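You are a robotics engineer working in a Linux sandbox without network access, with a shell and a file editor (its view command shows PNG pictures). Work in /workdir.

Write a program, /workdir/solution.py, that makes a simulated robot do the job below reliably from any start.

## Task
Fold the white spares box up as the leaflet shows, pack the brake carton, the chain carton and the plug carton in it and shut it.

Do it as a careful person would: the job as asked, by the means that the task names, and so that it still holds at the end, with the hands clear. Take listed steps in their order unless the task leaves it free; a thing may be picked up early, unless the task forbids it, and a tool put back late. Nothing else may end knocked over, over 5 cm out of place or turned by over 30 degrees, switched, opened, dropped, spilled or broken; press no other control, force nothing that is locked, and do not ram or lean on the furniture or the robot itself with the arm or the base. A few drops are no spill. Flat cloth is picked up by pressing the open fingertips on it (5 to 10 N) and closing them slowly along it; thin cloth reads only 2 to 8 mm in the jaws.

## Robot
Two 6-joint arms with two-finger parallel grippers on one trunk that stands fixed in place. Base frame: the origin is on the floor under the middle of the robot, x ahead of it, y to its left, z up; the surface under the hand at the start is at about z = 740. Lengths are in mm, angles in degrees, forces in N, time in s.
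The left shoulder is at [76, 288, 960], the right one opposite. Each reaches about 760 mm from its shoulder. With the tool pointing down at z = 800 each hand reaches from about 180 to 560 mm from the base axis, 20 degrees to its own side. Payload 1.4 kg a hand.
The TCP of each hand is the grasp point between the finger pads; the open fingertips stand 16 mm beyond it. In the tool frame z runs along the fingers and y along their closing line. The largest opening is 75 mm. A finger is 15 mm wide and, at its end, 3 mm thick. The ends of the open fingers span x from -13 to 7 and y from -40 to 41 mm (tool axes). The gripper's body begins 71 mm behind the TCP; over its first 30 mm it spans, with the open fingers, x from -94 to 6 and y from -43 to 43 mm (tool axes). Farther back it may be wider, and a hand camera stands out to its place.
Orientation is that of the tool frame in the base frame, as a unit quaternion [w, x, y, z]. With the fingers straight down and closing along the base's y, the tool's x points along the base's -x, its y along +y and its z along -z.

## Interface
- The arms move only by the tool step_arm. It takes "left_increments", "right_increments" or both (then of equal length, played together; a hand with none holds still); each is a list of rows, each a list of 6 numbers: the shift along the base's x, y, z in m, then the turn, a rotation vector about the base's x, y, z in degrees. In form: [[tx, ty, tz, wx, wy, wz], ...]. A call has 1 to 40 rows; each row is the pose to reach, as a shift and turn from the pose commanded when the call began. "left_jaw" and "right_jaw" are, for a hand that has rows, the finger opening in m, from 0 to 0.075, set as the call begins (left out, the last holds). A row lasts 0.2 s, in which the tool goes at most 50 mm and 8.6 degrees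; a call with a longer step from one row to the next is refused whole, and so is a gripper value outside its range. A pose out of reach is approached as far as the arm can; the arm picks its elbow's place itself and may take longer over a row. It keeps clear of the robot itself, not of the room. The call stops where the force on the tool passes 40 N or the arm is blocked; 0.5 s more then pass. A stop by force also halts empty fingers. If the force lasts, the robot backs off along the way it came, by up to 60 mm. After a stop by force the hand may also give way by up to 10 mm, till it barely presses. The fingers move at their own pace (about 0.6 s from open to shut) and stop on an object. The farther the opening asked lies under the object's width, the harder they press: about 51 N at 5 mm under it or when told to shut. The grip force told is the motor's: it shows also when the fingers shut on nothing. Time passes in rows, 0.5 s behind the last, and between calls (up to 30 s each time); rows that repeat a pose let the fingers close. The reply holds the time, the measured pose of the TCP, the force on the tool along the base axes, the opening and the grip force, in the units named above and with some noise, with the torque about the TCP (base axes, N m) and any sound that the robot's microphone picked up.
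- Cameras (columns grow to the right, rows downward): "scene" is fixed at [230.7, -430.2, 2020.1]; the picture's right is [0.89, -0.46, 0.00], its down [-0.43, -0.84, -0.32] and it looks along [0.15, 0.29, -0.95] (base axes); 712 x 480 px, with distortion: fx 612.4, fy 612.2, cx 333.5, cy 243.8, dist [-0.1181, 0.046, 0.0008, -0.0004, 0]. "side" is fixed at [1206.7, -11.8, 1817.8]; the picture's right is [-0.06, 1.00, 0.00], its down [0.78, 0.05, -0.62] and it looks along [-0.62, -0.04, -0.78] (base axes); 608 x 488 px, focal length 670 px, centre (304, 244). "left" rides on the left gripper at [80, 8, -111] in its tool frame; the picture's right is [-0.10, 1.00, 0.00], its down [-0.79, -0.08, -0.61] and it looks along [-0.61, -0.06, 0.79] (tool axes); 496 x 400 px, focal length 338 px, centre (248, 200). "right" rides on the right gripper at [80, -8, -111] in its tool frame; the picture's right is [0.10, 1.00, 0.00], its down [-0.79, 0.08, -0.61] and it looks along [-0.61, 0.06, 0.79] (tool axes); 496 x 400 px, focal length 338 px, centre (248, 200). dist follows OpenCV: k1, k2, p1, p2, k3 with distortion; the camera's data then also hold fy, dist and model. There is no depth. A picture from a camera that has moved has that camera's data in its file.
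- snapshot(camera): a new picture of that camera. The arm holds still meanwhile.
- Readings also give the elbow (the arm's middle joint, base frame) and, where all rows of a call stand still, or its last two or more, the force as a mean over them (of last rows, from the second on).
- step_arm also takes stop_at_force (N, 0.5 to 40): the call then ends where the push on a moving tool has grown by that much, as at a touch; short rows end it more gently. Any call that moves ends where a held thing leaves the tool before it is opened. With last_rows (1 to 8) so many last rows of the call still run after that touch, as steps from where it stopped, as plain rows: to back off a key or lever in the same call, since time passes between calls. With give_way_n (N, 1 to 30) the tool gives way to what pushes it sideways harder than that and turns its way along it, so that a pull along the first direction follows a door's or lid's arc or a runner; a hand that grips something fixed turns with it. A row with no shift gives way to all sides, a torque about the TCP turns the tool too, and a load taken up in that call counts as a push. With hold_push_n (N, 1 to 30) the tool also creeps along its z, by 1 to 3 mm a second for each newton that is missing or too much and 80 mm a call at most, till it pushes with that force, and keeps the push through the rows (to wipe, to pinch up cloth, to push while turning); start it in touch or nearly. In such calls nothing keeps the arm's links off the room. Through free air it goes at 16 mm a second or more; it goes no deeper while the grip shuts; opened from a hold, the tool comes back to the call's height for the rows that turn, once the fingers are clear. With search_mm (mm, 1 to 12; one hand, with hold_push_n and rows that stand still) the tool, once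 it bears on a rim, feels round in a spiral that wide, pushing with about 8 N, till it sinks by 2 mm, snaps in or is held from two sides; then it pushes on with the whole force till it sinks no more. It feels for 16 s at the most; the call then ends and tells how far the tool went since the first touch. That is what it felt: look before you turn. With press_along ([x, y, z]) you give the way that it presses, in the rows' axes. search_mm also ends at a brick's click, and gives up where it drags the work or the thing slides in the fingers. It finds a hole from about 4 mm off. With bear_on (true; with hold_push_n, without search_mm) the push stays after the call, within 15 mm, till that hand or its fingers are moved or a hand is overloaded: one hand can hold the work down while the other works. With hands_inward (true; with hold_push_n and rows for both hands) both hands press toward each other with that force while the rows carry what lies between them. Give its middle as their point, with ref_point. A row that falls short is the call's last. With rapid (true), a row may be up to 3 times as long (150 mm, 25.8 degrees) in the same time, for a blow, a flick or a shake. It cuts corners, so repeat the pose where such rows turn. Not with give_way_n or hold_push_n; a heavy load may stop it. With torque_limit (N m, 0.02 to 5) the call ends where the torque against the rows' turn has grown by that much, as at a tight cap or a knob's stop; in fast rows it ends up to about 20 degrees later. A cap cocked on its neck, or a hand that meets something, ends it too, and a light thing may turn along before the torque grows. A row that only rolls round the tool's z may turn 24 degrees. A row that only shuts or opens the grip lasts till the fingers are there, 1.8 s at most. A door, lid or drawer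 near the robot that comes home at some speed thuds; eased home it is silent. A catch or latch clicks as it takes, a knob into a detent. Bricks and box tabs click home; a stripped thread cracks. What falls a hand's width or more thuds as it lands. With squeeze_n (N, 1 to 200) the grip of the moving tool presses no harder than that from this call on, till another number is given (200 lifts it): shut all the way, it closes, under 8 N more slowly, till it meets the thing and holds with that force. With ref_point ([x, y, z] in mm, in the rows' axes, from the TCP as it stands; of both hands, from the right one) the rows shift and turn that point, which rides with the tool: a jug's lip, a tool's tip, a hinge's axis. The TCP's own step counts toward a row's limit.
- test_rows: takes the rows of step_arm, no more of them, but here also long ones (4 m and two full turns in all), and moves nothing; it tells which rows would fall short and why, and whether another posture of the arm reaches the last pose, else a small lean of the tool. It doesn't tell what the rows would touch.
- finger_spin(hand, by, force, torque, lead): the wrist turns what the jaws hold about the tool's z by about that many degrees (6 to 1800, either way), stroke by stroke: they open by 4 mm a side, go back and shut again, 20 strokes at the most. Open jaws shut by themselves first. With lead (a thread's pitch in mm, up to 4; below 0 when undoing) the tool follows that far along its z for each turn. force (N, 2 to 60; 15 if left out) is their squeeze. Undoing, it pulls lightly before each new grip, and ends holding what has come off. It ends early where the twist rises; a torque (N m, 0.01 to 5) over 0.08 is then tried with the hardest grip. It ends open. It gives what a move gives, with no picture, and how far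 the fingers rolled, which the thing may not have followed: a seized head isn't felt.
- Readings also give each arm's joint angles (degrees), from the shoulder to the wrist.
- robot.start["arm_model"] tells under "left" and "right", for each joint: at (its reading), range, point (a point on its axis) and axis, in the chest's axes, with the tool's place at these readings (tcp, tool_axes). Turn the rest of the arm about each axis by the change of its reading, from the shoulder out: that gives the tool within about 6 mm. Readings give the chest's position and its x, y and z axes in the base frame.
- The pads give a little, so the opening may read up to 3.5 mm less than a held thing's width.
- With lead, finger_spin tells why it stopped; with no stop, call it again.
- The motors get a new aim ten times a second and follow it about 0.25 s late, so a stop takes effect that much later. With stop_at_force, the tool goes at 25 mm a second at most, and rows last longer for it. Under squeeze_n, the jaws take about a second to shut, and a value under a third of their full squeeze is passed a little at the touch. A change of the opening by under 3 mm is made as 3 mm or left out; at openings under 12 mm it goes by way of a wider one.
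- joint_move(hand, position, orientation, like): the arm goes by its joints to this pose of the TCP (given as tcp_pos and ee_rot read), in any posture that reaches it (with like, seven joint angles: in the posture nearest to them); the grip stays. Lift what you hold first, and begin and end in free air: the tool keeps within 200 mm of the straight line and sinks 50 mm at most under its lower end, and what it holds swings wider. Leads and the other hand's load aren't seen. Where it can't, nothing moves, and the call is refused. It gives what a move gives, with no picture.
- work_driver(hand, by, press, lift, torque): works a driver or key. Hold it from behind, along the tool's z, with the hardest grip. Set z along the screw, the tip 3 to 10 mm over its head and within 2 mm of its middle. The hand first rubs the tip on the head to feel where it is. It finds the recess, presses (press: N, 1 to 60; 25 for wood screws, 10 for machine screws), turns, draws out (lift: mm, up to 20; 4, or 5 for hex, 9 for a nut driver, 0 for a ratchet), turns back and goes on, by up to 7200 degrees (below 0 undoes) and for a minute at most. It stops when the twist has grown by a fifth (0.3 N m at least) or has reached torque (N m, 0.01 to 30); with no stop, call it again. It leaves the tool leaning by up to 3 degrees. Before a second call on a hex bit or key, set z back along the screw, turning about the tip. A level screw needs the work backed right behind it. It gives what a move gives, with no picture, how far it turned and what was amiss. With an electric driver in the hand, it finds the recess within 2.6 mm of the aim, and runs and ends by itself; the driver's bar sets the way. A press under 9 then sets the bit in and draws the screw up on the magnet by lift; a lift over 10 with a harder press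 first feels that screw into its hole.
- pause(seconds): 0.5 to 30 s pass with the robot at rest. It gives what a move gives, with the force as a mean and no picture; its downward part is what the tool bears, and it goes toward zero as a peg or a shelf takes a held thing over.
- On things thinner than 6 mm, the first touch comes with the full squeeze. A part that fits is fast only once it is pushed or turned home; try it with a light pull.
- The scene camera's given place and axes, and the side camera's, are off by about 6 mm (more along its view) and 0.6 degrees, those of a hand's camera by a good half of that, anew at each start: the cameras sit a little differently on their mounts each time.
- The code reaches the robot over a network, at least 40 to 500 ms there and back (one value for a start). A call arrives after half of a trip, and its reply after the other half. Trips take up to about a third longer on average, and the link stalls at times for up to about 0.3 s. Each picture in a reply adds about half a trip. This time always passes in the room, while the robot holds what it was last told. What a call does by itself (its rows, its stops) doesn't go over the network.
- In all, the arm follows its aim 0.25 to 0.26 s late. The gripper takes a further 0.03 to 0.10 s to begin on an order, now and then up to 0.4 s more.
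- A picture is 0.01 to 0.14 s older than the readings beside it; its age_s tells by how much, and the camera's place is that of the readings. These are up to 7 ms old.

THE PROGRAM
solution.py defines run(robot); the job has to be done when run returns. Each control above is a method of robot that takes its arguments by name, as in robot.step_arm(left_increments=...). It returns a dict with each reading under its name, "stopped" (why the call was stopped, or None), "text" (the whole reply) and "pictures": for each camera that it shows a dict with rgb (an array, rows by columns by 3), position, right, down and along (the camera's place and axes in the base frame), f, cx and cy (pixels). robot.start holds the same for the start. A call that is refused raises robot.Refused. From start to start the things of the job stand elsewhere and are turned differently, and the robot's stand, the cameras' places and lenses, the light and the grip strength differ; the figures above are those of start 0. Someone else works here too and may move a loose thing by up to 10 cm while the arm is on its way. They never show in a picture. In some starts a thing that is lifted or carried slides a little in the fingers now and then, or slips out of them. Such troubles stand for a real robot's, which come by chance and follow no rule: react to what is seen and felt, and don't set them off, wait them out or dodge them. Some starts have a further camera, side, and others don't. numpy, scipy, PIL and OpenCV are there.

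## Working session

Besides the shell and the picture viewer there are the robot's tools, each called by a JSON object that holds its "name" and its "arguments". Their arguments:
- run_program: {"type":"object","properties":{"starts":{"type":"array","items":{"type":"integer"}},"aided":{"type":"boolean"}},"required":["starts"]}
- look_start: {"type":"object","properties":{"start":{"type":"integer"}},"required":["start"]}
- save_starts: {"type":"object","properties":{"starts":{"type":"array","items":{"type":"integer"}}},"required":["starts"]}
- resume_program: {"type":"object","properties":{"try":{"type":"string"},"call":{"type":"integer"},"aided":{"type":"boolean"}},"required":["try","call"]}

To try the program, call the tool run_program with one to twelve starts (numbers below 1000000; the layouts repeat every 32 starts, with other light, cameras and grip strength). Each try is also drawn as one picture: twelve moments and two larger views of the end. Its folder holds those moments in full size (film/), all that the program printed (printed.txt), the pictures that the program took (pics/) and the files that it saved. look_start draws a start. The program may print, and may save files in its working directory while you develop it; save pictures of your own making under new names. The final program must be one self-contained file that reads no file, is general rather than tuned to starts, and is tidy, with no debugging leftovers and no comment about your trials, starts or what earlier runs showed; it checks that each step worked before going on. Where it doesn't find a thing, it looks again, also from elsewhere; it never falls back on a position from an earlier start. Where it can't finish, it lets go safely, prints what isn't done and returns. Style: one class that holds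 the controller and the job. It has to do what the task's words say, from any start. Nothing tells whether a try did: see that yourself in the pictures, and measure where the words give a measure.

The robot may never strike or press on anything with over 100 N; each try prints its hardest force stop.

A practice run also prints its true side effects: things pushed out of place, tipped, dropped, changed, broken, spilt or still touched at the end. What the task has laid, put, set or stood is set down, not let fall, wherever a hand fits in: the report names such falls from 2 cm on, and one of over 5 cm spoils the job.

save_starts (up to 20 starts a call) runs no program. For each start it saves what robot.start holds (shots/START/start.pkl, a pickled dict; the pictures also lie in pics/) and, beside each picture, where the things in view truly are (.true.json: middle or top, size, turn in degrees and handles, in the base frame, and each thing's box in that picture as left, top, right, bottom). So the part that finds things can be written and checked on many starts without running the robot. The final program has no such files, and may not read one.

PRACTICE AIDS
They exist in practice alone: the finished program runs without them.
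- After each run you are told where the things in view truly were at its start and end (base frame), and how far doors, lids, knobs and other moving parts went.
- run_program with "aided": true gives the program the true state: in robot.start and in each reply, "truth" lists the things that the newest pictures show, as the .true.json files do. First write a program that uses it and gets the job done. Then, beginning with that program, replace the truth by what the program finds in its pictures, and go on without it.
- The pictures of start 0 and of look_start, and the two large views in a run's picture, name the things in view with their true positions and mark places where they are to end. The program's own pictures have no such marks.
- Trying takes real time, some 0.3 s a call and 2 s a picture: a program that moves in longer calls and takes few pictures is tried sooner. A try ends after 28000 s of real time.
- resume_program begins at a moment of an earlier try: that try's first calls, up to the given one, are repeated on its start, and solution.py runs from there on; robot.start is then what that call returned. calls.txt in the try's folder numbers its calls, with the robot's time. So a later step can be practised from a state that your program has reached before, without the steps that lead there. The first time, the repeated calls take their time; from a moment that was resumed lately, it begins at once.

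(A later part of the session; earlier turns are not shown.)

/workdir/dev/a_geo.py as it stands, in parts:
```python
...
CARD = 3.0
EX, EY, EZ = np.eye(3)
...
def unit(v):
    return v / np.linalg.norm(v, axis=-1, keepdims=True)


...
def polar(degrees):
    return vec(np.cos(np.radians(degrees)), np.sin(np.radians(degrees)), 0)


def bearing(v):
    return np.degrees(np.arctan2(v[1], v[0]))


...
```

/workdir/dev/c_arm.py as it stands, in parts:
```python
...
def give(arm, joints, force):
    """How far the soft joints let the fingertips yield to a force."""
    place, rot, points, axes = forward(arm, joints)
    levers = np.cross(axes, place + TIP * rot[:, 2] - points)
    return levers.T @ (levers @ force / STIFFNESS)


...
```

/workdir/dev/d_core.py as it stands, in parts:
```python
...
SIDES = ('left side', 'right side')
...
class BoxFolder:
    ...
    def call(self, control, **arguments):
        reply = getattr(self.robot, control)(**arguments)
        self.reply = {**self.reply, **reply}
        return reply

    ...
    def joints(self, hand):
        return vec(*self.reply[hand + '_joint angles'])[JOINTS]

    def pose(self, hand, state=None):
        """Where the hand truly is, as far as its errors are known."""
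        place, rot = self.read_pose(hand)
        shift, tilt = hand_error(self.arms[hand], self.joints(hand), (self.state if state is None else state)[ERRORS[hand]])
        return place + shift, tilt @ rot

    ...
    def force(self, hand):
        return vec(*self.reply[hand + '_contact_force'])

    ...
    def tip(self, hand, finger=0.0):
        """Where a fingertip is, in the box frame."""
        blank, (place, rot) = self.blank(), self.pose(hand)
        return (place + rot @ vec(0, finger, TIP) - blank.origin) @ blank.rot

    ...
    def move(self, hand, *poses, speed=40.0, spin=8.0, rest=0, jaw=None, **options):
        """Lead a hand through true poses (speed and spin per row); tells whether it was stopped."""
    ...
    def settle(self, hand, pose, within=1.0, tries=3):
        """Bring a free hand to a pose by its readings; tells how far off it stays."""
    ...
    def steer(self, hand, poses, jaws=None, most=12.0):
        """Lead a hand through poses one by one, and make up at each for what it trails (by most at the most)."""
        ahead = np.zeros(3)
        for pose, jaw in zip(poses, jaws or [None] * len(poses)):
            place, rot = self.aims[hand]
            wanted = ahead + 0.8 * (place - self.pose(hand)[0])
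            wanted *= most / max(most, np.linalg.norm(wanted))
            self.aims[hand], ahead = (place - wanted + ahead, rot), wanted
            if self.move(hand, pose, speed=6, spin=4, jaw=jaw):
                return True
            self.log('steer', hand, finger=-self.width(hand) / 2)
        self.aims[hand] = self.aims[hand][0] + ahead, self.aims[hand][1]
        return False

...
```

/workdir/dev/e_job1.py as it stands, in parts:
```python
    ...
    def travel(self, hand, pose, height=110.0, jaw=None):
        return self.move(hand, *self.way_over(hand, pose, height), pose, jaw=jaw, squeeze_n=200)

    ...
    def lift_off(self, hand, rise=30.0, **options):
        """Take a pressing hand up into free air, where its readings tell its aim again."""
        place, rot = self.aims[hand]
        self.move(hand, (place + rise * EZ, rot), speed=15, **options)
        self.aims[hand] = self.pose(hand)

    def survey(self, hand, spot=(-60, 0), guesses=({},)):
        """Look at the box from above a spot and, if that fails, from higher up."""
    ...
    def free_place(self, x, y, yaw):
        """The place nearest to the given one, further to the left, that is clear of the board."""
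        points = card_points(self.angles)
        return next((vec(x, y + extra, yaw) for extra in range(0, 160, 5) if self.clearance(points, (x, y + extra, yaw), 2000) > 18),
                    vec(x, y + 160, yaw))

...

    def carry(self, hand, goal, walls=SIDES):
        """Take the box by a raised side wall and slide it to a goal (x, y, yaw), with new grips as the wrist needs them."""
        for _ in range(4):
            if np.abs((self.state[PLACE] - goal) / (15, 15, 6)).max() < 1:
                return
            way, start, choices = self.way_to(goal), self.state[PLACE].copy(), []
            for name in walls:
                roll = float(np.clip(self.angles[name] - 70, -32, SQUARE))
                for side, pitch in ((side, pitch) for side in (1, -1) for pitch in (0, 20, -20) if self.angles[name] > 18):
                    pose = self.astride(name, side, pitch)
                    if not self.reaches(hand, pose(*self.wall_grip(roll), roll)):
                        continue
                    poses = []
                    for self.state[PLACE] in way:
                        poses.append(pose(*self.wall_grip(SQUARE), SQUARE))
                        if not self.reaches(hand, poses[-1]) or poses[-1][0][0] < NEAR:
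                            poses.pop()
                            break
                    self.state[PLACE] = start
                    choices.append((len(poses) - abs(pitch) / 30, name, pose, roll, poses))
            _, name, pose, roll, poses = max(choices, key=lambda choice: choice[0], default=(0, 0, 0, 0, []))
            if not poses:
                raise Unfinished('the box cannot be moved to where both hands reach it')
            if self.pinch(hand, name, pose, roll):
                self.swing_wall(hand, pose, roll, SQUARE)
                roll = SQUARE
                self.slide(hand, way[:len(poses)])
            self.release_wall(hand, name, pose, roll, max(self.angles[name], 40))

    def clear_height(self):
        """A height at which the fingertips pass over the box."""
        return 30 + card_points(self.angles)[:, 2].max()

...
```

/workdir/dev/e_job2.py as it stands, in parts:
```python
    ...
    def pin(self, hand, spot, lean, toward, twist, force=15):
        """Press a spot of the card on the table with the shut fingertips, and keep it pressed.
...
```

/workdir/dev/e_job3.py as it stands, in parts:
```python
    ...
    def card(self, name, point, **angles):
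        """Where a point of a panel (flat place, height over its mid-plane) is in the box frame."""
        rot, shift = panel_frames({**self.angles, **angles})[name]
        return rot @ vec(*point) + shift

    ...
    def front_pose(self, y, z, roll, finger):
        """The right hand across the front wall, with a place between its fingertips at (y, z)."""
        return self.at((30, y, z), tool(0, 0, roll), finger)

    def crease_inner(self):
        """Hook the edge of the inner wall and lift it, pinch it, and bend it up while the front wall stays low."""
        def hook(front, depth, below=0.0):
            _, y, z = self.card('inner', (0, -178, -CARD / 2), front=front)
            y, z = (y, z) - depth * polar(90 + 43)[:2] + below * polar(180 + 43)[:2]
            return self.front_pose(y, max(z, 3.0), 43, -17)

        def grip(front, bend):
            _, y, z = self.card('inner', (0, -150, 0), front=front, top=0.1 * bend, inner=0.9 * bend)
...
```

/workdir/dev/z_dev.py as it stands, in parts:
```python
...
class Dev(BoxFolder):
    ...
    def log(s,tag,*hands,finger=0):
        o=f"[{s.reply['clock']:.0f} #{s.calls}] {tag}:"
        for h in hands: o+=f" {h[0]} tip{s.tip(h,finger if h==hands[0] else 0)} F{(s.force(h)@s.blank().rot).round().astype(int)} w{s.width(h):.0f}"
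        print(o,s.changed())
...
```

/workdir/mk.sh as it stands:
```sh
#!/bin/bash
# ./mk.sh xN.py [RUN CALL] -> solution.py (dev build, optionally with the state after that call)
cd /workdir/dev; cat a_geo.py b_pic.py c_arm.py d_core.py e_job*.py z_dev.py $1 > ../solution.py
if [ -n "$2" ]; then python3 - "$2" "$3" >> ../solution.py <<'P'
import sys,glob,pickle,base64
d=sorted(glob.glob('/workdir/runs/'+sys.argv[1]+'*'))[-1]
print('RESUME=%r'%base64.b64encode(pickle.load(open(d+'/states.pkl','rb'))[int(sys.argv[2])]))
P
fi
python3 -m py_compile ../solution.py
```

{"name": "resume_program", "arguments": {"try": "060_start4", "call": 288, "aided": true}}

```text
start 4: the program ran to its end; ended at 475 s after 8 calls; force stops 0; side effects: spares box is still touched; picture: runs/061_start4/film.png
truly, at the start (base frame, mm): white spares box middle [410.0, 186.0, 741.0], turned -98.0 degrees; brake carton middle [234.0, -101.0, 762.0], turned -72.0 degrees; white spares box inside top [412.0, 186.0, 743.0], turned -98.0 degrees; chain carton middle [316.0, -80.0, 761.0], turned -82.0 degrees; plug carton middle [399.0, -60.0, 763.0], turned -73.0 degrees; spares board middle [311.0, -82.0, 746.0], turned -76.0 degrees; white spares box front wall middle [310.0, 201.0, 741.0], turned to -0.0 degrees (shut 90.0, open 0.0); white spares box right front ear middle [291.0, 82.0, 741.0], turned to -0.0 degrees (shut 90.0, open 0.0); white spares box wall top middle [283.0, 205.0, 741.0], turned to -0.0 degrees (shut 90.0, open 0.0); white spares box inner wall middle [257.0, 208.0, 741.0], turned to -0.0 degrees (shut 90.0, open 0.0); white spares box right side middle [393.0, 67.0, 741.0], turned to 0.0 degrees (shut 90.0, open 0.0); white spares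 box left front ear middle [326.0, 320.0, 741.0], turned to -0.0 degrees (shut 90.0, open 0.0); white spares box left side middle [427.0, 305.0, 741.0], turned to 0.0 degrees (shut 90.0, open 0.0); white spares box back wall middle [510.0, 171.0, 741.0], turned to -0.0 degrees (shut 90.0, open 0.0); white spares box right back ear middle [492.0, 52.0, 741.0], turned to 0.0 degrees (shut 90.0, open 0.0); white spares box left back ear middle [527.0, 291.0, 741.0], turned to 0.0 degrees (shut 90.0, open 0.0)
truly, at the end (base frame, mm): white spares box middle [380.0, 201.0, 741.0], turned -39.0 degrees; brake carton middle [234.0, -101.0, 762.0], turned -72.0 degrees; white spares box inside top [381.0, 202.0, 743.0], turned -39.0 degrees; chain carton middle [316.0, -81.0, 761.0], turned -82.0 degrees; plug carton middle [399.0, -60.0, 763.0], turned -73.0 degrees; white spares box back wall middle [444.0, 279.0, 742.0], turned to 0.3 degrees (shut 90.0, open 0.0); white spares box inner wall middle [327.0, 135.0, 792.0], turned to 83.6 degrees (shut 90.0, open 0.0); white spares box left side middle [305.0, 262.0, 766.0], turned to 87.7 degrees (shut 90.0, open 0.0); white spares box wall top middle [313.0, 118.0, 783.0], turned to 28.5 degrees (shut 90.0, open 0.0); white spares box left back ear middle [360.0, 344.0, 765.0], turned to -19.9 degrees (shut 90.0, open 0.0); white spares box right front ear middle [386.0, 99.0, 767.0], turned to 85.6 degrees (shut 90.0, open 0.0); white spares box front wall middle [322.0, 130.0, 761.0], turned to 52.0 degrees (shut 90.0, open 0.0); white spares box right side middle [456.0, 139.0, 766.0], turned to 87.7 degrees (shut 90.0, open 0.0); white spares box right back ear middle [525.0, 211.0, 765.0], turned to -17.7 degrees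 (shut 90.0, open 0.0); white spares box lid middle [504.0, 353.0, 742.0], turned to -0.3 degrees (shut 90.0, open 0.0); white spares box left lid wing middle [421.0, 425.0, 742.0], turned to 0.3 degrees (shut 90.0, open 0.0)
truly, parts that move: white spares box front wall turns from 90 (shut) to 0 (open) degrees: -0 at the start, -0 to 90.6 on the way, 52 at the end; white spares box right front ear turns from 90 (shut) to 0 (open) degrees: -0 at the start, -0 to 90 on the way, 85.6 at the end; white spares box wall top turns from 90 (shut) to 0 (open) degrees: -0 at the start, -0 to 55.9 on the way, 28.5 at the end; white spares box inner wall turns from 90 (shut) to 0 (open) degrees: -0 at the start, -0 to 128 on the way, 83.6 at the end; white spares box right side turns from 90 (shut) to 0 (open) degrees: 0 at the start, 0 to 88.7 on the way, 87.7 at the end; white spares box left front ear turns from 90 (shut) to 0 (open) degrees: -0 at the start, -0 to 90 on the way, 85.6 at the end; white spares box left side turns from 90 (shut) to 0 (open) degrees: 0 at the start, 0 to 89.5 on the way, 87.7 at the end; white spares box back wall turns from 90 (shut) to 0 (open) degrees: -0 at the start, -0 to 0.3 on the way, 0.3 at the end
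[464 #289] steer: r tip[ 28.5 -75.7  29.2] F[1 3 6] w26 wt=6 iw=124
   #290 stopped in row 3 (right hand): the held thing left the tool; the commanded pose is now the measured one
[467 #291] steer: r tip[ 27.5 -77.8  24.1] F[ 4 -3 25] w14 wt=34 iw=126 rs=87 ls=87
[470 #292] shut: r tip[ 27.5 -72.6  22.1] F[ 4 -1 23] w8 wt=55 iw=123 lfe=90
[472 #293] pushed: r tip[ 27.1 -74.2  20.4] F[ 4  2 27] w8 wt=56 ls=88 box(381, 202, -39, 0)
[474 #296] open: r tip[ 29.4 -76.5 106.4] F[ 0 -8 -1] w40 fw=52 rfe=86 wt=28 iw=84 lfe=86 box(380, 201, -39, 0)
```

```bash
cd /workdir; cat > dev/x2.py <<'E'
def job(s):
    R='right'; pose=s.front_pose
    for sq in (8,12,12,18):
        s.move(R,rest=2,jaw=15,squeeze_n=200); s.aims[R]=s.pose(R); s.settle(R,pose(-73.5,20,0,0),within=1.5,tries=2); s.log('loose',R)
        s.move(R,rest=7,jaw=0,squeeze_n=sq); s.log(f'squeeze {sq}',R)
        s.move(R,pose(-73.5,8,0,0),speed=2,rest=10); s.log('down',R)
    s.lift_off(R,0,jaw=40); s.move(R,pose(-73.5,110,0,0),jaw=40); s.call('snapshot',camera='right'); s.log('open',R)
E
./mk.sh x2.py 061 292
```

```text
(no output)
```

{"name": "resume_program", "arguments": {"try": "061_start4", "call": 292, "aided": true}}

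```text
start 4: the program ran to its end; ended at 507 s after 23 calls; force stops 0; side effects: spares box is still touched; picture: runs/062_start4/film.png
truly, at the start (base frame, mm): white spares box middle [410.0, 186.0, 741.0], turned -98.0 degrees; brake carton middle [234.0, -101.0, 762.0], turned -72.0 degrees; white spares box inside top [412.0, 186.0, 743.0], turned -98.0 degrees; chain carton middle [316.0, -80.0, 761.0], turned -82.0 degrees; plug carton middle [399.0, -60.0, 763.0], turned -73.0 degrees; spares board middle [311.0, -82.0, 746.0], turned -76.0 degrees; white spares box front wall middle [310.0, 201.0, 741.0], turned to -0.0 degrees (shut 90.0, open 0.0); white spares box right front ear middle [291.0, 82.0, 741.0], turned to -0.0 degrees (shut 90.0, open 0.0); white spares box wall top middle [283.0, 205.0, 741.0], turned to -0.0 degrees (shut 90.0, open 0.0); white spares box inner wall middle [257.0, 208.0, 741.0], turned to -0.0 degrees (shut 90.0, open 0.0); white spares box right side middle [393.0, 67.0, 741.0], turned to 0.0 degrees (shut 90.0, open 0.0); white spares box left front ear middle [326.0, 320.0, 741.0], turned to -0.0 degrees (shut 90.0, open 0.0); white spares box left side middle [427.0, 305.0, 741.0], turned to 0.0 degrees (shut 90.0, open 0.0); white spares box back wall middle [510.0, 171.0, 741.0], turned to -0.0 degrees (shut 90.0, open 0.0); white spares box right back ear middle [492.0, 52.0, 741.0], turned to 0.0 degrees (shut 90.0, open 0.0); white spares box left back ear middle [527.0, 291.0, 741.0], turned to 0.0 degrees (shut 90.0, open 0.0)
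truly, at the end (base frame, mm): white spares box middle [379.0, 200.0, 741.0], turned -39.0 degrees; brake carton middle [234.0, -101.0, 762.0], turned -72.0 degrees; white spares box inside top [380.0, 202.0, 743.0], turned -39.0 degrees; chain carton middle [316.0, -81.0, 761.0], turned -82.0 degrees; plug carton middle [399.0, -60.0, 763.0], turned -73.0 degrees; white spares box back wall middle [443.0, 278.0, 742.0], turned to 0.3 degrees (shut 90.0, open 0.0); white spares box inner wall middle [326.0, 136.0, 792.0], turned to 83.6 degrees (shut 90.0, open 0.0); white spares box left side middle [304.0, 262.0, 766.0], turned to 88.2 degrees (shut 90.0, open 0.0); white spares box wall top middle [312.0, 118.0, 783.0], turned to 31.1 degrees (shut 90.0, open 0.0); white spares box left back ear middle [359.0, 344.0, 765.0], turned to -19.9 degrees (shut 90.0, open 0.0); white spares box right front ear middle [384.0, 99.0, 766.0], turned to 85.9 degrees (shut 90.0, open 0.0); white spares box front wall middle [321.0, 130.0, 761.0], turned to 52.2 degrees (shut 90.0, open 0.0); white spares box right side middle [454.0, 139.0, 766.0], turned to 88.1 degrees (shut 90.0, open 0.0); white spares box right back ear middle [523.0, 210.0, 765.0], turned to -17.7 degrees (shut 90.0, open 0.0); white spares box lid middle [503.0, 352.0, 742.0], turned to -0.3 degrees (shut 90.0, open 0.0); white spares box left lid wing middle [420.0, 424.0, 742.0], turned to 0.3 degrees (shut 90.0, open 0.0)
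truly, parts that move: white spares box front wall turns from 90 (shut) to 0 (open) degrees: -0 at the start, -0 to 90.6 on the way, 52.2 at the end; white spares box right front ear turns from 90 (shut) to 0 (open) degrees: -0 at the start, -0 to 90 on the way, 85.9 at the end; white spares box wall top turns from 90 (shut) to 0 (open) degrees: -0 at the start, -0 to 59.4 on the way, 31.1 at the end; white spares box inner wall turns from 90 (shut) to 0 (open) degrees: -0 at the start, -0 to 128 on the way, 83.6 at the end; white spares box right side turns from 90 (shut) to 0 (open) degrees: 0 at the start, 0 to 88.2 on the way, 88.1 at the end; white spares box left front ear turns from 90 (shut) to 0 (open) degrees: -0 at the start, -0 to -0 on the way, -0 at the end; white spares box left side turns from 90 (shut) to 0 (open) degrees: 0 at the start, 0 to 88.2 on the way, 88.2 at the end; white spares box back wall turns from 90 (shut) to 0 (open) degrees: -0 at the start, -0 to 0.4 on the way, 0.3 at the end
[473 #295] loose: r tip[ 30.3 -70.9  16.9] F[-1 12 -5] w14 wt=50 iw=122 ls=88 box(381, 202, -39, 0)
[475 #296] squeeze 8: r tip[ 30.3 -72.3  16.7] F[-2  5  0] w10 wt=54 box(381, 201, -39, 0)
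[479 #297] down: r tip[ 30.3 -73.2  13.7] F[0 6 5] w10 wt=57 iw=120
[481 #300] loose: r tip[ 30.6 -71.6  18.8] F[0 9 0] w15 wt=47
[483 #301] squeeze 12: r tip[ 31.  -73.8  18.5] F[0 9 0] w10 wt=55 iw=122 rs=88
[487 #302] down: r tip[ 29.4 -74.4  15.2] F[ 0 -3 10] w9 wt=59 iw=120
[490 #305] loose: r tip[ 30.  -71.8  17.7] F[ 0 12 -3] w15 wt=48
[492 #306] squeeze 12: r tip[ 30.8 -74.9  17.9] F[-1 -8  0] w9 wt=56 iw=122 box(380, 201, -39, 0)
[496 #307] down: r tip[ 31.1 -75.4  15.1] F[ 0 -2  9] w9 wt=59 iw=120
[498 #310] loose: r tip[ 30.2 -72.7  18.8] F[ 0 10 -2] w15 wt=48
[501 #311] squeeze 18: r tip[ 30.2 -75.5  18.5] F[0 8 1] w8 wt=57 iw=122 box(379, 200, -39, 0)
[505 #312] down: r tip[ 30.3 -75.7  16. ] F[0 6 8] w8 wt=59 iw=121
[507 #315] open: r tip[ 29.7 -81.1 104.2] F[ 0 -3 -1] w40 fw=52 rfe=86 wt=31 iw=84
```

```bash
cd /workdir; cat > dev/x2.py <<'E'
def job(s):
    R='right'; pose=s.front_pose
    for sq in (10,15):
        s.move(R,rest=2,jaw=15,squeeze_n=200); s.aims[R]=s.pose(R); s.settle(R,pose(-75,28,0,0),within=1.5,tries=3); s.log('loose',R)
        s.move(R,rest=7,jaw=0,squeeze_n=sq); s.log(f'squeeze {sq}',R)
        for k in range(4):
            p,r=s.aims[R]; s.move(R,(p+give(s.arms[R],s.joints(R),-EZ*14),r),speed=3,rest=5); s.log('down',R)
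            if s.tip(R)[2]<9 or s.force(R)[2]>28: break
        s.move(R,rest=2,jaw=15,squeeze_n=200); s.lift_off(R,25)
    s.lift_off(R,0,jaw=40); s.move(R,pose(-73.5,110,0,0),jaw=40); s.call('snapshot',camera='right'); s.log('open',R)
E
./mk.sh x2.py 061 292
```

```text
(no output)
```

{"name": "resume_program", "arguments": {"try": "061_start4", "call": 292, "aided": true}}

```text
start 4: the program ran to its end; ended at 506 s after 22 calls; force stops 0; side effects: spares box is still touched; picture: runs/063_start4/film.png
truly, at the start (base frame, mm): white spares box middle [410.0, 186.0, 741.0], turned -98.0 degrees; brake carton middle [234.0, -101.0, 762.0], turned -72.0 degrees; white spares box inside top [412.0, 186.0, 743.0], turned -98.0 degrees; chain carton middle [316.0, -80.0, 761.0], turned -82.0 degrees; plug carton middle [399.0, -60.0, 763.0], turned -73.0 degrees; spares board middle [311.0, -82.0, 746.0], turned -76.0 degrees; white spares box front wall middle [310.0, 201.0, 741.0], turned to -0.0 degrees (shut 90.0, open 0.0); white spares box right front ear middle [291.0, 82.0, 741.0], turned to -0.0 degrees (shut 90.0, open 0.0); white spares box wall top middle [283.0, 205.0, 741.0], turned to -0.0 degrees (shut 90.0, open 0.0); white spares box inner wall middle [257.0, 208.0, 741.0], turned to -0.0 degrees (shut 90.0, open 0.0); white spares box right side middle [393.0, 67.0, 741.0], turned to 0.0 degrees (shut 90.0, open 0.0); white spares box left front ear middle [326.0, 320.0, 741.0], turned to -0.0 degrees (shut 90.0, open 0.0); white spares box left side middle [427.0, 305.0, 741.0], turned to 0.0 degrees (shut 90.0, open 0.0); white spares box back wall middle [510.0, 171.0, 741.0], turned to -0.0 degrees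 (shut 90.0, open 0.0); white spares box right back ear middle [492.0, 52.0, 741.0], turned to 0.0 degrees (shut 90.0, open 0.0); white spares box left back ear middle [527.0, 291.0, 741.0], turned to 0.0 degrees (shut 90.0, open 0.0)
truly, at the end (base frame, mm): white spares box middle [372.0, 189.0, 741.0], turned -42.0 degrees; brake carton middle [234.0, -101.0, 762.0], turned -72.0 degrees; white spares box inside top [373.0, 191.0, 743.0], turned -42.0 degrees; chain carton middle [316.0, -81.0, 761.0], turned -82.0 degrees; plug carton middle [399.0, -60.0, 763.0], turned -73.0 degrees; white spares box back wall middle [439.0, 264.0, 742.0], turned to 0.2 degrees (shut 90.0, open 0.0); white spares box inner wall middle [316.0, 127.0, 791.0], turned to 83.6 degrees (shut 90.0, open 0.0); white spares box left side middle [299.0, 254.0, 766.0], turned to 88.2 degrees (shut 90.0, open 0.0); white spares box left back ear middle [358.0, 334.0, 765.0], turned to -19.8 degrees (shut 90.0, open 0.0); white spares box wall top middle [301.0, 110.0, 783.0], turned to 31.7 degrees (shut 90.0, open 0.0); white spares box right front ear middle [372.0, 88.0, 766.0], turned to 86.0 degrees (shut 90.0, open 0.0); white spares box front wall middle [311.0, 121.0, 761.0], turned to 52.2 degrees (shut 90.0, open 0.0); white spares box right side middle [444.0, 124.0, 766.0], turned to 88.2 degrees (shut 90.0, open 0.0); white spares box right back ear middle [516.0, 193.0, 765.0], turned to -17.6 degrees (shut 90.0, open 0.0); white spares box lid middle [503.0, 336.0, 742.0], turned to -0.2 degrees (shut 90.0, open 0.0); white spares box left lid wing middle [423.0, 411.0, 742.0], turned to 0.3 degrees (shut 90.0, open 0.0)
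truly, parts that move: white spares box front wall turns from 90 (shut) to 0 (open) degrees: -0 at the start, -0 to 90.6 on the way, 52.2 at the end; white spares box right front ear turns from 90 (shut) to 0 (open) degrees: -0 at the start, -0 to 90 on the way, 86 at the end; white spares box wall top turns from 90 (shut) to 0 (open) degrees: -0 at the start, -0 to 59.7 on the way, 31.7 at the end; white spares box inner wall turns from 90 (shut) to 0 (open) degrees: -0 at the start, -0 to 128 on the way, 83.6 at the end; white spares box right side turns from 90 (shut) to 0 (open) degrees: 0 at the start, 0 to 88.3 on the way, 88.2 at the end; white spares box left front ear turns from 90 (shut) to 0 (open) degrees: -0 at the start, -0 to -0 on the way, -0 at the end; white spares box left side turns from 90 (shut) to 0 (open) degrees: 0 at the start, 0 to 88.3 on the way, 88.2 at the end; white spares box back wall turns from 90 (shut) to 0 (open) degrees: -0 at the start, -0 to 0.3 on the way, 0.2 at the end
[474 #296] loose: r tip[ 30.6 -73.1  29.6] F[-2 10 -3] w14 wt=43 iw=122 ls=88 box(380, 201, -39, 0)
[476 #297] squeeze 10: r tip[ 29.9 -73.4  29.7] F[-1  6  0] w12 iw=124
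[480 #298] down: r tip[ 31.5 -75.8  22.2] F[ 0 -4  6] w10 wt=53 iw=122 rs=88
[483 #299] down: r tip[ 31.8 -78.6  14.2] F[-1  5 18] w11 wt=56 iw=121
[486 #300] down: r tip[ 33.2 -79.1  -1.3] F[-3  5 17] w14 iw=119 box(379, 201, -39, 0)
[493 #306] loose: r tip[ 36.1 -87.4  26.4] F[  4 -13  -1] w14 wt=44 iw=123 box(372, 189, -42, 0)
[495 #307] squeeze 15: r tip[ 36.  -87.7  26.8] F[  3 -10   0] w14 wt=46
[498 #308] down: r tip[ 35.9 -89.9  21.8] F[ 2 -7 10] w10 wt=56 iw=121
[501 #309] down: r tip[ 32.8 -90.6   8.2] F[ 2 -2 11] w9 wt=60 iw=120
   #310 right hand SHORT: row 1 (row 1: the arm can't take that pose from this posture; short by 0.0 mm and 3.0 degrees)
[506 #314] open: r tip[ 26.9 -78.  107. ] F[ 0 -8 -1] w40 fw=52 rfe=86 wt=32 iw=84
```

```bash
cd /workdir
python3 - <<'E'
s=open('dev/e_job1.py').read()
s=s.replace("def carry(self, hand, goal, walls=SIDES):","def carry(self, hand, goal, walls=SIDES, sides=(1, -1)):").replace("for side in (1, -1) for pitch in (0, 20, -20) if","for side in sides for pitch in (0, 20, -20) if")
open('dev/e_job1.py','w').write(s)
s=open('dev/e_job3.py').read()
a=s.index("    def crease_inner(self")
open('dev/old_crease_inner.txt','w').write(s[a:])
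s=s[:a]+'''    def roll_front(self):
        """The inner finger pushes the front panels up and over the ears; the outer one then backs the front wall."""
        def under(front, jaw, short=0.0):
            edge = self.card('inner', (0, -178, -CARD / 2), front=front)[1:]
            y, z = edge + (15 - short) * polar(-max(front, 66))[:2] - (3 + short / 2) * polar(40)[:2]
            return self.front_pose(y, z, 40, jaw / 2)

        def over(top, inner, low=None):
            tip = self.card('inner', (0, -163, -CARD / 2), front=90, top=top, inner=inner)[1:]
            span = 50 * polar(38)[:2] if low is None else tip - (-79, low)
            return self.front_pose(*tip - 3 * (top < 60) * unit(span), bearing(span), np.linalg.norm(span) / 2), np.linalg.norm(span)

        front = self.angles['front']
        self.travel('right', self.front_pose(-200, 50, 35, 0), height=self.clear_height(), jaw=0)
        self.settle('right', under(front - 12, 0), within=2)
        fronts = np.linspace(front, 88, 6)
        jaws = np.interp(fronts, (35, 65), (0, 50))
        self.steer('right', [under(*step) for step in zip(fronts, jaws)], list(jaws))
        steps = [over(*step) for step in ((20, 0), (45, 0), (68, 0), (88, 2, 24), (90, 25, 20), (90, 45, 18), (90, 65, 17), (85, 85, 17))]
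        self.steer('right', *map(list, zip(*steps)))
        self.steer('right', [self.front_pose(-73.5, 17, 0, 0)], [0])
        self.call('pause', seconds=2)
        self.log('shut', 'right')
        self.move('right', rest=2, jaw=40)
        self.move('right', self.front_pose(-73.5, 110, 0, 0), jaw=40)
        self.log('open', 'right')
'''
open('dev/e_job3.py','w').write(s)
E
sed -i "s/self.log('steer', hand, finger=-self.width(hand) \/ 2)/self.log('steer', hand, finger=self.width(hand) \/ 2)/" dev/d_core.py
cat > dev/x2.py <<'E'
def job(s):
    s.carry('left', s.free_place(380, 195, -40), ['left side'], [1])
    s.pin('left',(-30,40),20,-125,0,20)
    s.verbose=True
    s.survey('right',(40,-150)); s.log('ready')
    s.roll_front(); s.call('snapshot',camera='right')
E
./mk.sh x2.py 057 212
```

```text
(no output)
```

{"name": "resume_program", "arguments": {"try": "057_start4", "call": 212, "aided": true}}

```text
start 4: the program ran to its end; ended at 404 s after 43 calls; force stops 0; side effects: spares box is still touched; picture: runs/064_start4/film.png
truly, at the start (base frame, mm): white spares box middle [410.0, 186.0, 741.0], turned -98.0 degrees; brake carton middle [234.0, -101.0, 762.0], turned -72.0 degrees; white spares box inside top [412.0, 186.0, 743.0], turned -98.0 degrees; chain carton middle [316.0, -80.0, 761.0], turned -82.0 degrees; plug carton middle [399.0, -60.0, 763.0], turned -73.0 degrees; spares board middle [311.0, -82.0, 746.0], turned -76.0 degrees; white spares box front wall middle [310.0, 201.0, 741.0], turned to -0.0 degrees (shut 90.0, open 0.0); white spares box right front ear middle [291.0, 82.0, 741.0], turned to -0.0 degrees (shut 90.0, open 0.0); white spares box wall top middle [283.0, 205.0, 741.0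], turned to -0.0 degrees (shut 90.0, open 0.0); white spares box inner wall middle [257.0, 208.0, 741.0], turned to -0.0 degrees (shut 90.0, open 0.0); white spares box right side middle [393.0, 67.0, 741.0], turned to 0.0 degrees (shut 90.0, open 0.0); white spares box left front ear middle [326.0, 320.0, 741.0], turned to -0.0 degrees (shut 90.0, open 0.0); white spares box left side middle [427.0, 305.0, 741.0], turned to 0.0 degrees (shut 90.0, open 0.0); white spares box back wall middle [510.0, 171.0, 741.0], turned to -0.0 degrees (shut 90.0, open 0.0); white spares box right back ear middle [492.0, 52.0, 741.0], turned to 0.0 degrees (shut 90.0, open 0.0); white spares box left back ear middle [527.0, 291.0, 741.0], turned to 0.0 degrees (shut 90.0, open 0.0)
truly, at the end (base frame, mm): white spares box middle [383.0, 202.0, 741.0], turned -39.0 degrees; brake carton middle [234.0, -101.0, 762.0], turned -72.0 degrees; white spares box inside top [384.0, 203.0, 743.0], turned -39.0 degrees; chain carton middle [316.0, -81.0, 761.0], turned -82.0 degrees; plug carton middle [399.0, -60.0, 763.0], turned -73.0 degrees; white spares box back wall middle [446.0, 280.0, 741.0], turned to 0.1 degrees (shut 90.0, open 0.0); white spares box left side middle [307.0, 262.0, 766.0], turned to 89.0 degrees (shut 90.0, open 0.0); white spares box left back ear middle [362.0, 345.0, 765.0], turned to -20.0 degrees (shut 90.0, open 0.0); white spares box left front ear middle [282.0, 184.0, 766.0], turned to 83.0 degrees (shut 90.0, open 0.0); white spares box right side middle [459.0, 141.0, 766.0], turned to 88.5 degrees (shut 90.0, open 0.0); white spares box right back ear middle [527.0, 213.0, 765.0], turned to -17.7 degrees (shut 90.0, open 0.0); white spares box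 front wall middle [322.0, 125.0, 753.0], turned to 27.6 degrees (shut 90.0, open 0.0); white spares box lid middle [506.0, 355.0, 742.0], turned to -0.1 degrees (shut 90.0, open 0.0); white spares box right front ear middle [388.0, 99.0, 766.0], turned to 82.8 degrees (shut 90.0, open 0.0); white spares box inner wall middle [292.0, 88.0, 779.0], turned to 0.1 degrees (shut 90.0, open 0.0); white spares box wall top middle [306.0, 106.0, 766.0], turned to 1.2 degrees (shut 90.0, open 0.0)
truly, parts that move: white spares box front wall turns from 90 (shut) to 0 (open) degrees: -0 at the start, -0.4 to 58.5 on the way, 27.6 at the end; white spares box right front ear turns from 90 (shut) to 0 (open) degrees: -0 at the start, -0 to 83.1 on the way, 82.8 at the end; white spares box wall top turns from 90 (shut) to 0 (open) degrees: -0 at the start, -0 to 1.4 on the way, 1.2 at the end; white spares box inner wall turns from 90 (shut) to 0 (open) degrees: -0 at the start, -0 to 0.1 on the way, 0.1 at the end; white spares box right side turns from 90 (shut) to 0 (open) degrees: 0 at the start, 0 to 92 on the way, 88.5 at the end; white spares box left front ear turns from 90 (shut) to 0 (open) degrees: -0 at the start, -19.9 to 138.6 on the way, 83 at the end; white spares box left side turns from 90 (shut) to 0 (open) degrees: 0 at the start, 0 to 93.6 on the way, 89 at the end; white spares box back wall turns from 90 (shut) to 0 (open) degrees: -0 at the start, -1.3 to 0.3 on the way, 0.1 at the end
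[356 #218] pinched: l tip[-99.2   1.7  26.7] F[-1  0  2] w2 fw=28 lfe=90 ls=92 box(414, 234, -36, 0)
[360 #222] carried [380. 210. -40.]: l tip[-94.8   1.2  29.6] F[-4 -3  4] w2 lfe=87 box(383, 202, -39, 1)
[363 #225] let go: lfe=83 ls=89 box(384, 202, -39, 0)
   #229 stopped in row 6 (left hand): touch
[372 #230] pinned: l tip[-29.6  41.7   1.8] F[ 0  0 18] w0  box(383, 202, -39, 0)
   #232 look r 121/0.90 moved[ 2.  -0.2 -0.4] ls=85±3(89) fw=28±3(28)
[376 #232] ready: 
   #233 right hand SHORT: row 14 (row 14: the arm would meet the robot's body; short by 7.0 mm and 10.0 degrees)
   #234 right hand SHORT: row 1 (row 1: the arm would meet the robot's body; short by 18.0 mm and 8.0 degrees)
   #235 right hand SHORT: row 1 (row 1: the arm would meet the robot's body; short by 15.0 mm and 7.0 degrees)
   #236 right hand SHORT: row 1 (row 1: the arm would meet the robot's body; short by 18.0 mm and 7.0 degrees)
[384 #237] steer: r tip[  27.8 -170.2  100.7] F[ 1 -1 -3] w0 
[385 #238] steer: r tip[  27.7 -158.6  120.3] F[ 0  0 -5] w10 
[386 #239] steer: r tip[  23.9 -149.5  137.6] F[ 0  1 -5] w29 
[387 #240] steer: r tip[  22.8 -136.6  152.2] F[ 1 -1 -1] w49 
[388 #241] steer: r tip[  21.9 -118.4  160.4] F[ 0 -4  2] w49 
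[389 #242] steer: r tip[  22.5 -101.3  162.2] F[ 0 -3  2] w49 
[390 #243] steer: r tip[ 23.4 -83.5 162. ] F[ 0 -4  1] w49 
[392 #244] steer: r tip[ 22.9 -70.4 153.6] F[ 0 -3  2] w49 
[393 #245] steer: r tip[ 22.9 -59.1 141.7] F[-1 -4  3] w49 
[394 #246] steer: r tip[ 22.1 -54.4 128.4] F[ 0 -4  1] w49 
[395 #247] steer: r tip[ 23.4 -53.1 110.2] F[ 0  1 -1] w42 
[396 #248] steer: r tip[ 24.2 -56.7 100.8] F[ 0 -4  0] w34 
[397 #249] steer: r tip[ 25.2 -62.9  91.6] F[-1 -4 -1] w24 
[398 #250] steer: r tip[ 25.8 -69.6  86.7] F[ 0 -1  2] w16 
[399 #251] steer: r tip[ 28.1 -77.8  79.7] F[-1 -6  1] w0 
[401 #252] shut: r tip[ 28.1 -77.6  80. ] F[ 0 -4  0] w0 
[404 #254] open: r tip[ 28.9 -80.2 178.9] F[ 0  0 -2] w40
```

```bash
cd /workdir && ls && wc -l dev/*.py && cat dev/a_geo.py
```

```text
__pycache__
blank_med.npy
dev
kin.py
lay.py
lib0.py
looks.py
mk.sh
mont.py
off.py
ortho.py
pics
pr.sh
runs
shots
solution.py
start0
t1.py
t2.py
t3.py
t4.py
tr.py
vw.py
  171 dev/a_geo.py
  190 dev/b_pic.py
   81 dev/base.py
   69 dev/c_arm.py
  221 dev/d_core.py
   29 dev/e1.py
   18 dev/e2.py
   24 dev/e3.py
   14 dev/e4.py
   15 dev/e5.py
  268 dev/e_job1.py
   81 dev/e_job2.py
   60 dev/e_job3.py
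  354 dev/geo.py
   46 dev/solver.py
    1 dev/x0.py
   12 dev/x1.py
    6 dev/x2.py
   18 dev/x3.py
   61 dev/z_dev.py
 1739 total
from types import SimpleNamespace

import cv2
import numpy as np
from scipy import ndimage
from scipy.spatial import cKDTree
from scipy.spatial.transform import Rotation

TABLE = 740.0
CARD = 3.0
EX, EY, EZ = np.eye(3)


# ---------------------------------------------------------------- geometry

def vec(*values):
    return np.array(values, float)


def unit(v):
    return v / np.linalg.norm(v, axis=-1, keepdims=True)


def turn(axis, degrees):
    x, y, z = unit(np.asarray(axis, float))
    cross, angle = np.array([[0, -z, y], [z, 0, -x], [-y, x, 0]]), np.radians(degrees)
    return np.eye(3) + np.sin(angle) * cross + (1 - np.cos(angle)) * cross @ cross


def rotvec(matrix):
    return Rotation.from_matrix(matrix).as_rotvec(degrees=True)


def matrix(degrees):
    return Rotation.from_rotvec(np.array(degrees, float), degrees=True).as_matrix()


def from_quaternion(q):
    return Rotation.from_quat([*q[1:], q[0]]).as_matrix()


def polar(degrees):
    return vec(np.cos(np.radians(degrees)), np.sin(np.radians(degrees)), 0)


def bearing(v):
    return np.degrees(np.arctan2(v[1], v[0]))


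def wrap(degrees):
    return (degrees + 180) % 360 - 180


def tool(heading=0.0, pitch=0.0, roll=0.0):
    """Tool axes. The hand's front faces the heading; the fingers point down, by pitch to the front, by roll to its left."""
    return turn(EZ, heading) @ turn(EY, -pitch) @ turn(EX, roll) @ np.diag([-1.0, 1.0, -1.0])


# ---------------------------------------------------------------- the blank
# Box frame: origin under the middle of the floor, x to the right, y to the lid, z up.

def mirrored(points):
    return [(-x, y) for x, y in points]


def symmetric(points):
    return points + mirrored(points)[::-1]


def blank_panels():
    """name: (parent, a point of the crease, direction from the crease into the panel, convex outline)."""
    panels = {
        'floor': (None, (0, 0), (0, 1), symmetric([(96.5, -76.5), (96.5, 76.5)])),
        'front': ('floor', (0, -76.5), (0, -1), symmetric([(96.5, -124.5), (96.5, -76.5)])),
        'top': ('front', (0, -124.5), (0, -1), symmetric([(93.5, -130.8), (93.5, -124.5)])),
        'inner': ('top', (0, -130.8), (0, -1), symmetric([(91, -178), (93.5, -130.8)])),
        'back': ('floor', (0, 76.5), (0, 1), symmetric([(96.5, 76.5), (96.5, 124.8)])),
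        'lid': ('back', (0, 124.8), (0, 1), symmetric([(92.7, 124.8), (92.7, 268)])),
        'flap': ('lid', (0, 268), (0, 1), symmetric([(86, 268), (76, 308)])),
    }
    for side, sign in (('left', -1), ('right', 1)):
        flip = mirrored if sign < 0 else list
        panels[side + ' side'] = ('floor', (sign * 96.5, 0), (sign, 0),
                                  flip([(96.5, -73.5), (144.5, -73.5), (144.5, 73.5), (96.5, 73.5)]))
        panels[side + ' front ear'] = (side + ' side', (0, -73.5), (0, -1),
                                       flip([(100, -73.5), (100, -133.5), (133, -133.5), (143, -113), (143, -73.5)]))
        panels[side + ' back ear'] = (side + ' side', (0, 73.5), (0, 1),
                                      flip([(100, 73.5), (143, 73.5), (143, 109), (133, 128.5), (100, 128.5)]))
        panels[side + ' wing'] = ('lid', (sign * 92.7, 0), (sign, 0),
                                  flip([(92.7, 130.5), (100, 132.5), (109, 139), (116, 147), (125, 161), (132.5, 176),
                                        (132.5, 245), (92.7, 261)]))
    return panels


PANELS = blank_panels()
CREASES = [name for name in PANELS if name != 'floor']


def anticlockwise(points):
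    points = np.array(points, float)
    return points if cv2.contourArea(points.astype(np.float32), True) > 0 else points[::-1]


OUTLINES = {name: anticlockwise(panel[3]) for name, panel in PANELS.items()}


def within(outline, xy, margin=0.0):
    """Which of the flat points lie within a convex anticlockwise outline."""
    along = unit(np.roll(outline, -1, 0) - outline)
    outward = np.stack([along[:, 1], -along[:, 0]], 1)
    return (xy @ outward.T - (outline * outward).sum(1) < margin).all(-1)


def rim_samples(step=5.0):
    """Points on the rims of all panels: panel, flat place, outward direction, whether the rim is a cut, whether a slot's."""
    rims = [(name, outline, 1) for name, outline in OUTLINES.items()]
    for sign in (-1, 1):
        slot = [(sign * 35, -72.7), (sign * 71.5, -72.7), (sign * 71.5, -68.3), (sign * 35, -68.3)]
        rims.append(('floor', anticlockwise(slot), -1))
    rows = []
    for name, outline, facing in rims:
        for a, b in zip(outline, np.roll(outline, -1, 0)):
            count = max(1, round(np.linalg.norm(b - a) / step))
            along = unit(b - a)
            outward = facing * vec(along[1], -along[0])
            for share in (np.arange(count) + 0.5) / count:
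                point = a + share * (b - a)
                cut = facing < 0 or not any(within(o, point + outward) for o in OUTLINES.values())
                if name == 'inner' and outward[1] < -0.9 and 36 < abs(point[0]) < 70:
                    point = point + CARD * outward
                rows.append((list(PANELS).index(name), *point, *outward, cut, facing < 0))
    rows = np.array(rows, float)
    flat = np.zeros((len(rows), 1))
    return rows[:, 0].astype(int), np.hstack([rows[:, 1:3], flat]), np.hstack([rows[:, 3:5], flat]), rows[:, 5] > 0, rows[:, 6] > 0


RIM_PANEL, RIM_POINT, RIM_OUT, RIM_CUT, RIM_SLOT = rim_samples()


def panel_frames(angles):
    """For each panel the rotation and shift that take its flat mid-plane into the box frame."""
    frames = {}
    for name, (parent, point, inward, _) in PANELS.items():
        if parent is None:
            frames[name] = np.eye(3), vec(0, 0, CARD / 2)
            continue
        rot, shift = frames[parent]
        fold, point = turn(np.cross(vec(*inward, 0), EZ), angles[name]), vec(*point, 0)
        frames[name] = rot @ fold, shift + rot @ (point - fold @ point)
    return frames


def card_points(angles):
    """Points all over the card (box frame)."""
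    grid = np.mgrid[-140:141:20, -170:301:20, 0:1].reshape(3, -1).T
    return np.vstack([np.vstack([RIM_POINT[RIM_PANEL == i][::2], grid[within(OUTLINES[name], grid[:, :2])]]) @ rot.T + shift
                      for i, (name, (rot, shift)) in enumerate(panel_frames(angles).items())])


def card_depth(frames, eye, rays):
    """Per panel, at how many ray lengths from the eye each ray meets it (infinite where it does not)."""
    depths = []
    for name, (rot, shift) in frames.items():
        origin, along = (eye - shift) @ rot, rays @ rot
        origin[2] -= np.sign(origin[2]) * CARD / 2
        reach = -origin[2] / np.where(np.abs(along[:, 2]) < 1e-9, 1e-9, along[:, 2])
        hit = within(OUTLINES[name], origin[:2] + reach[:, None] * along[:, :2], 0.3) & (reach > 0)
        depths.append(np.where(hit, reach, np.inf))
    return np.array(depths)
```

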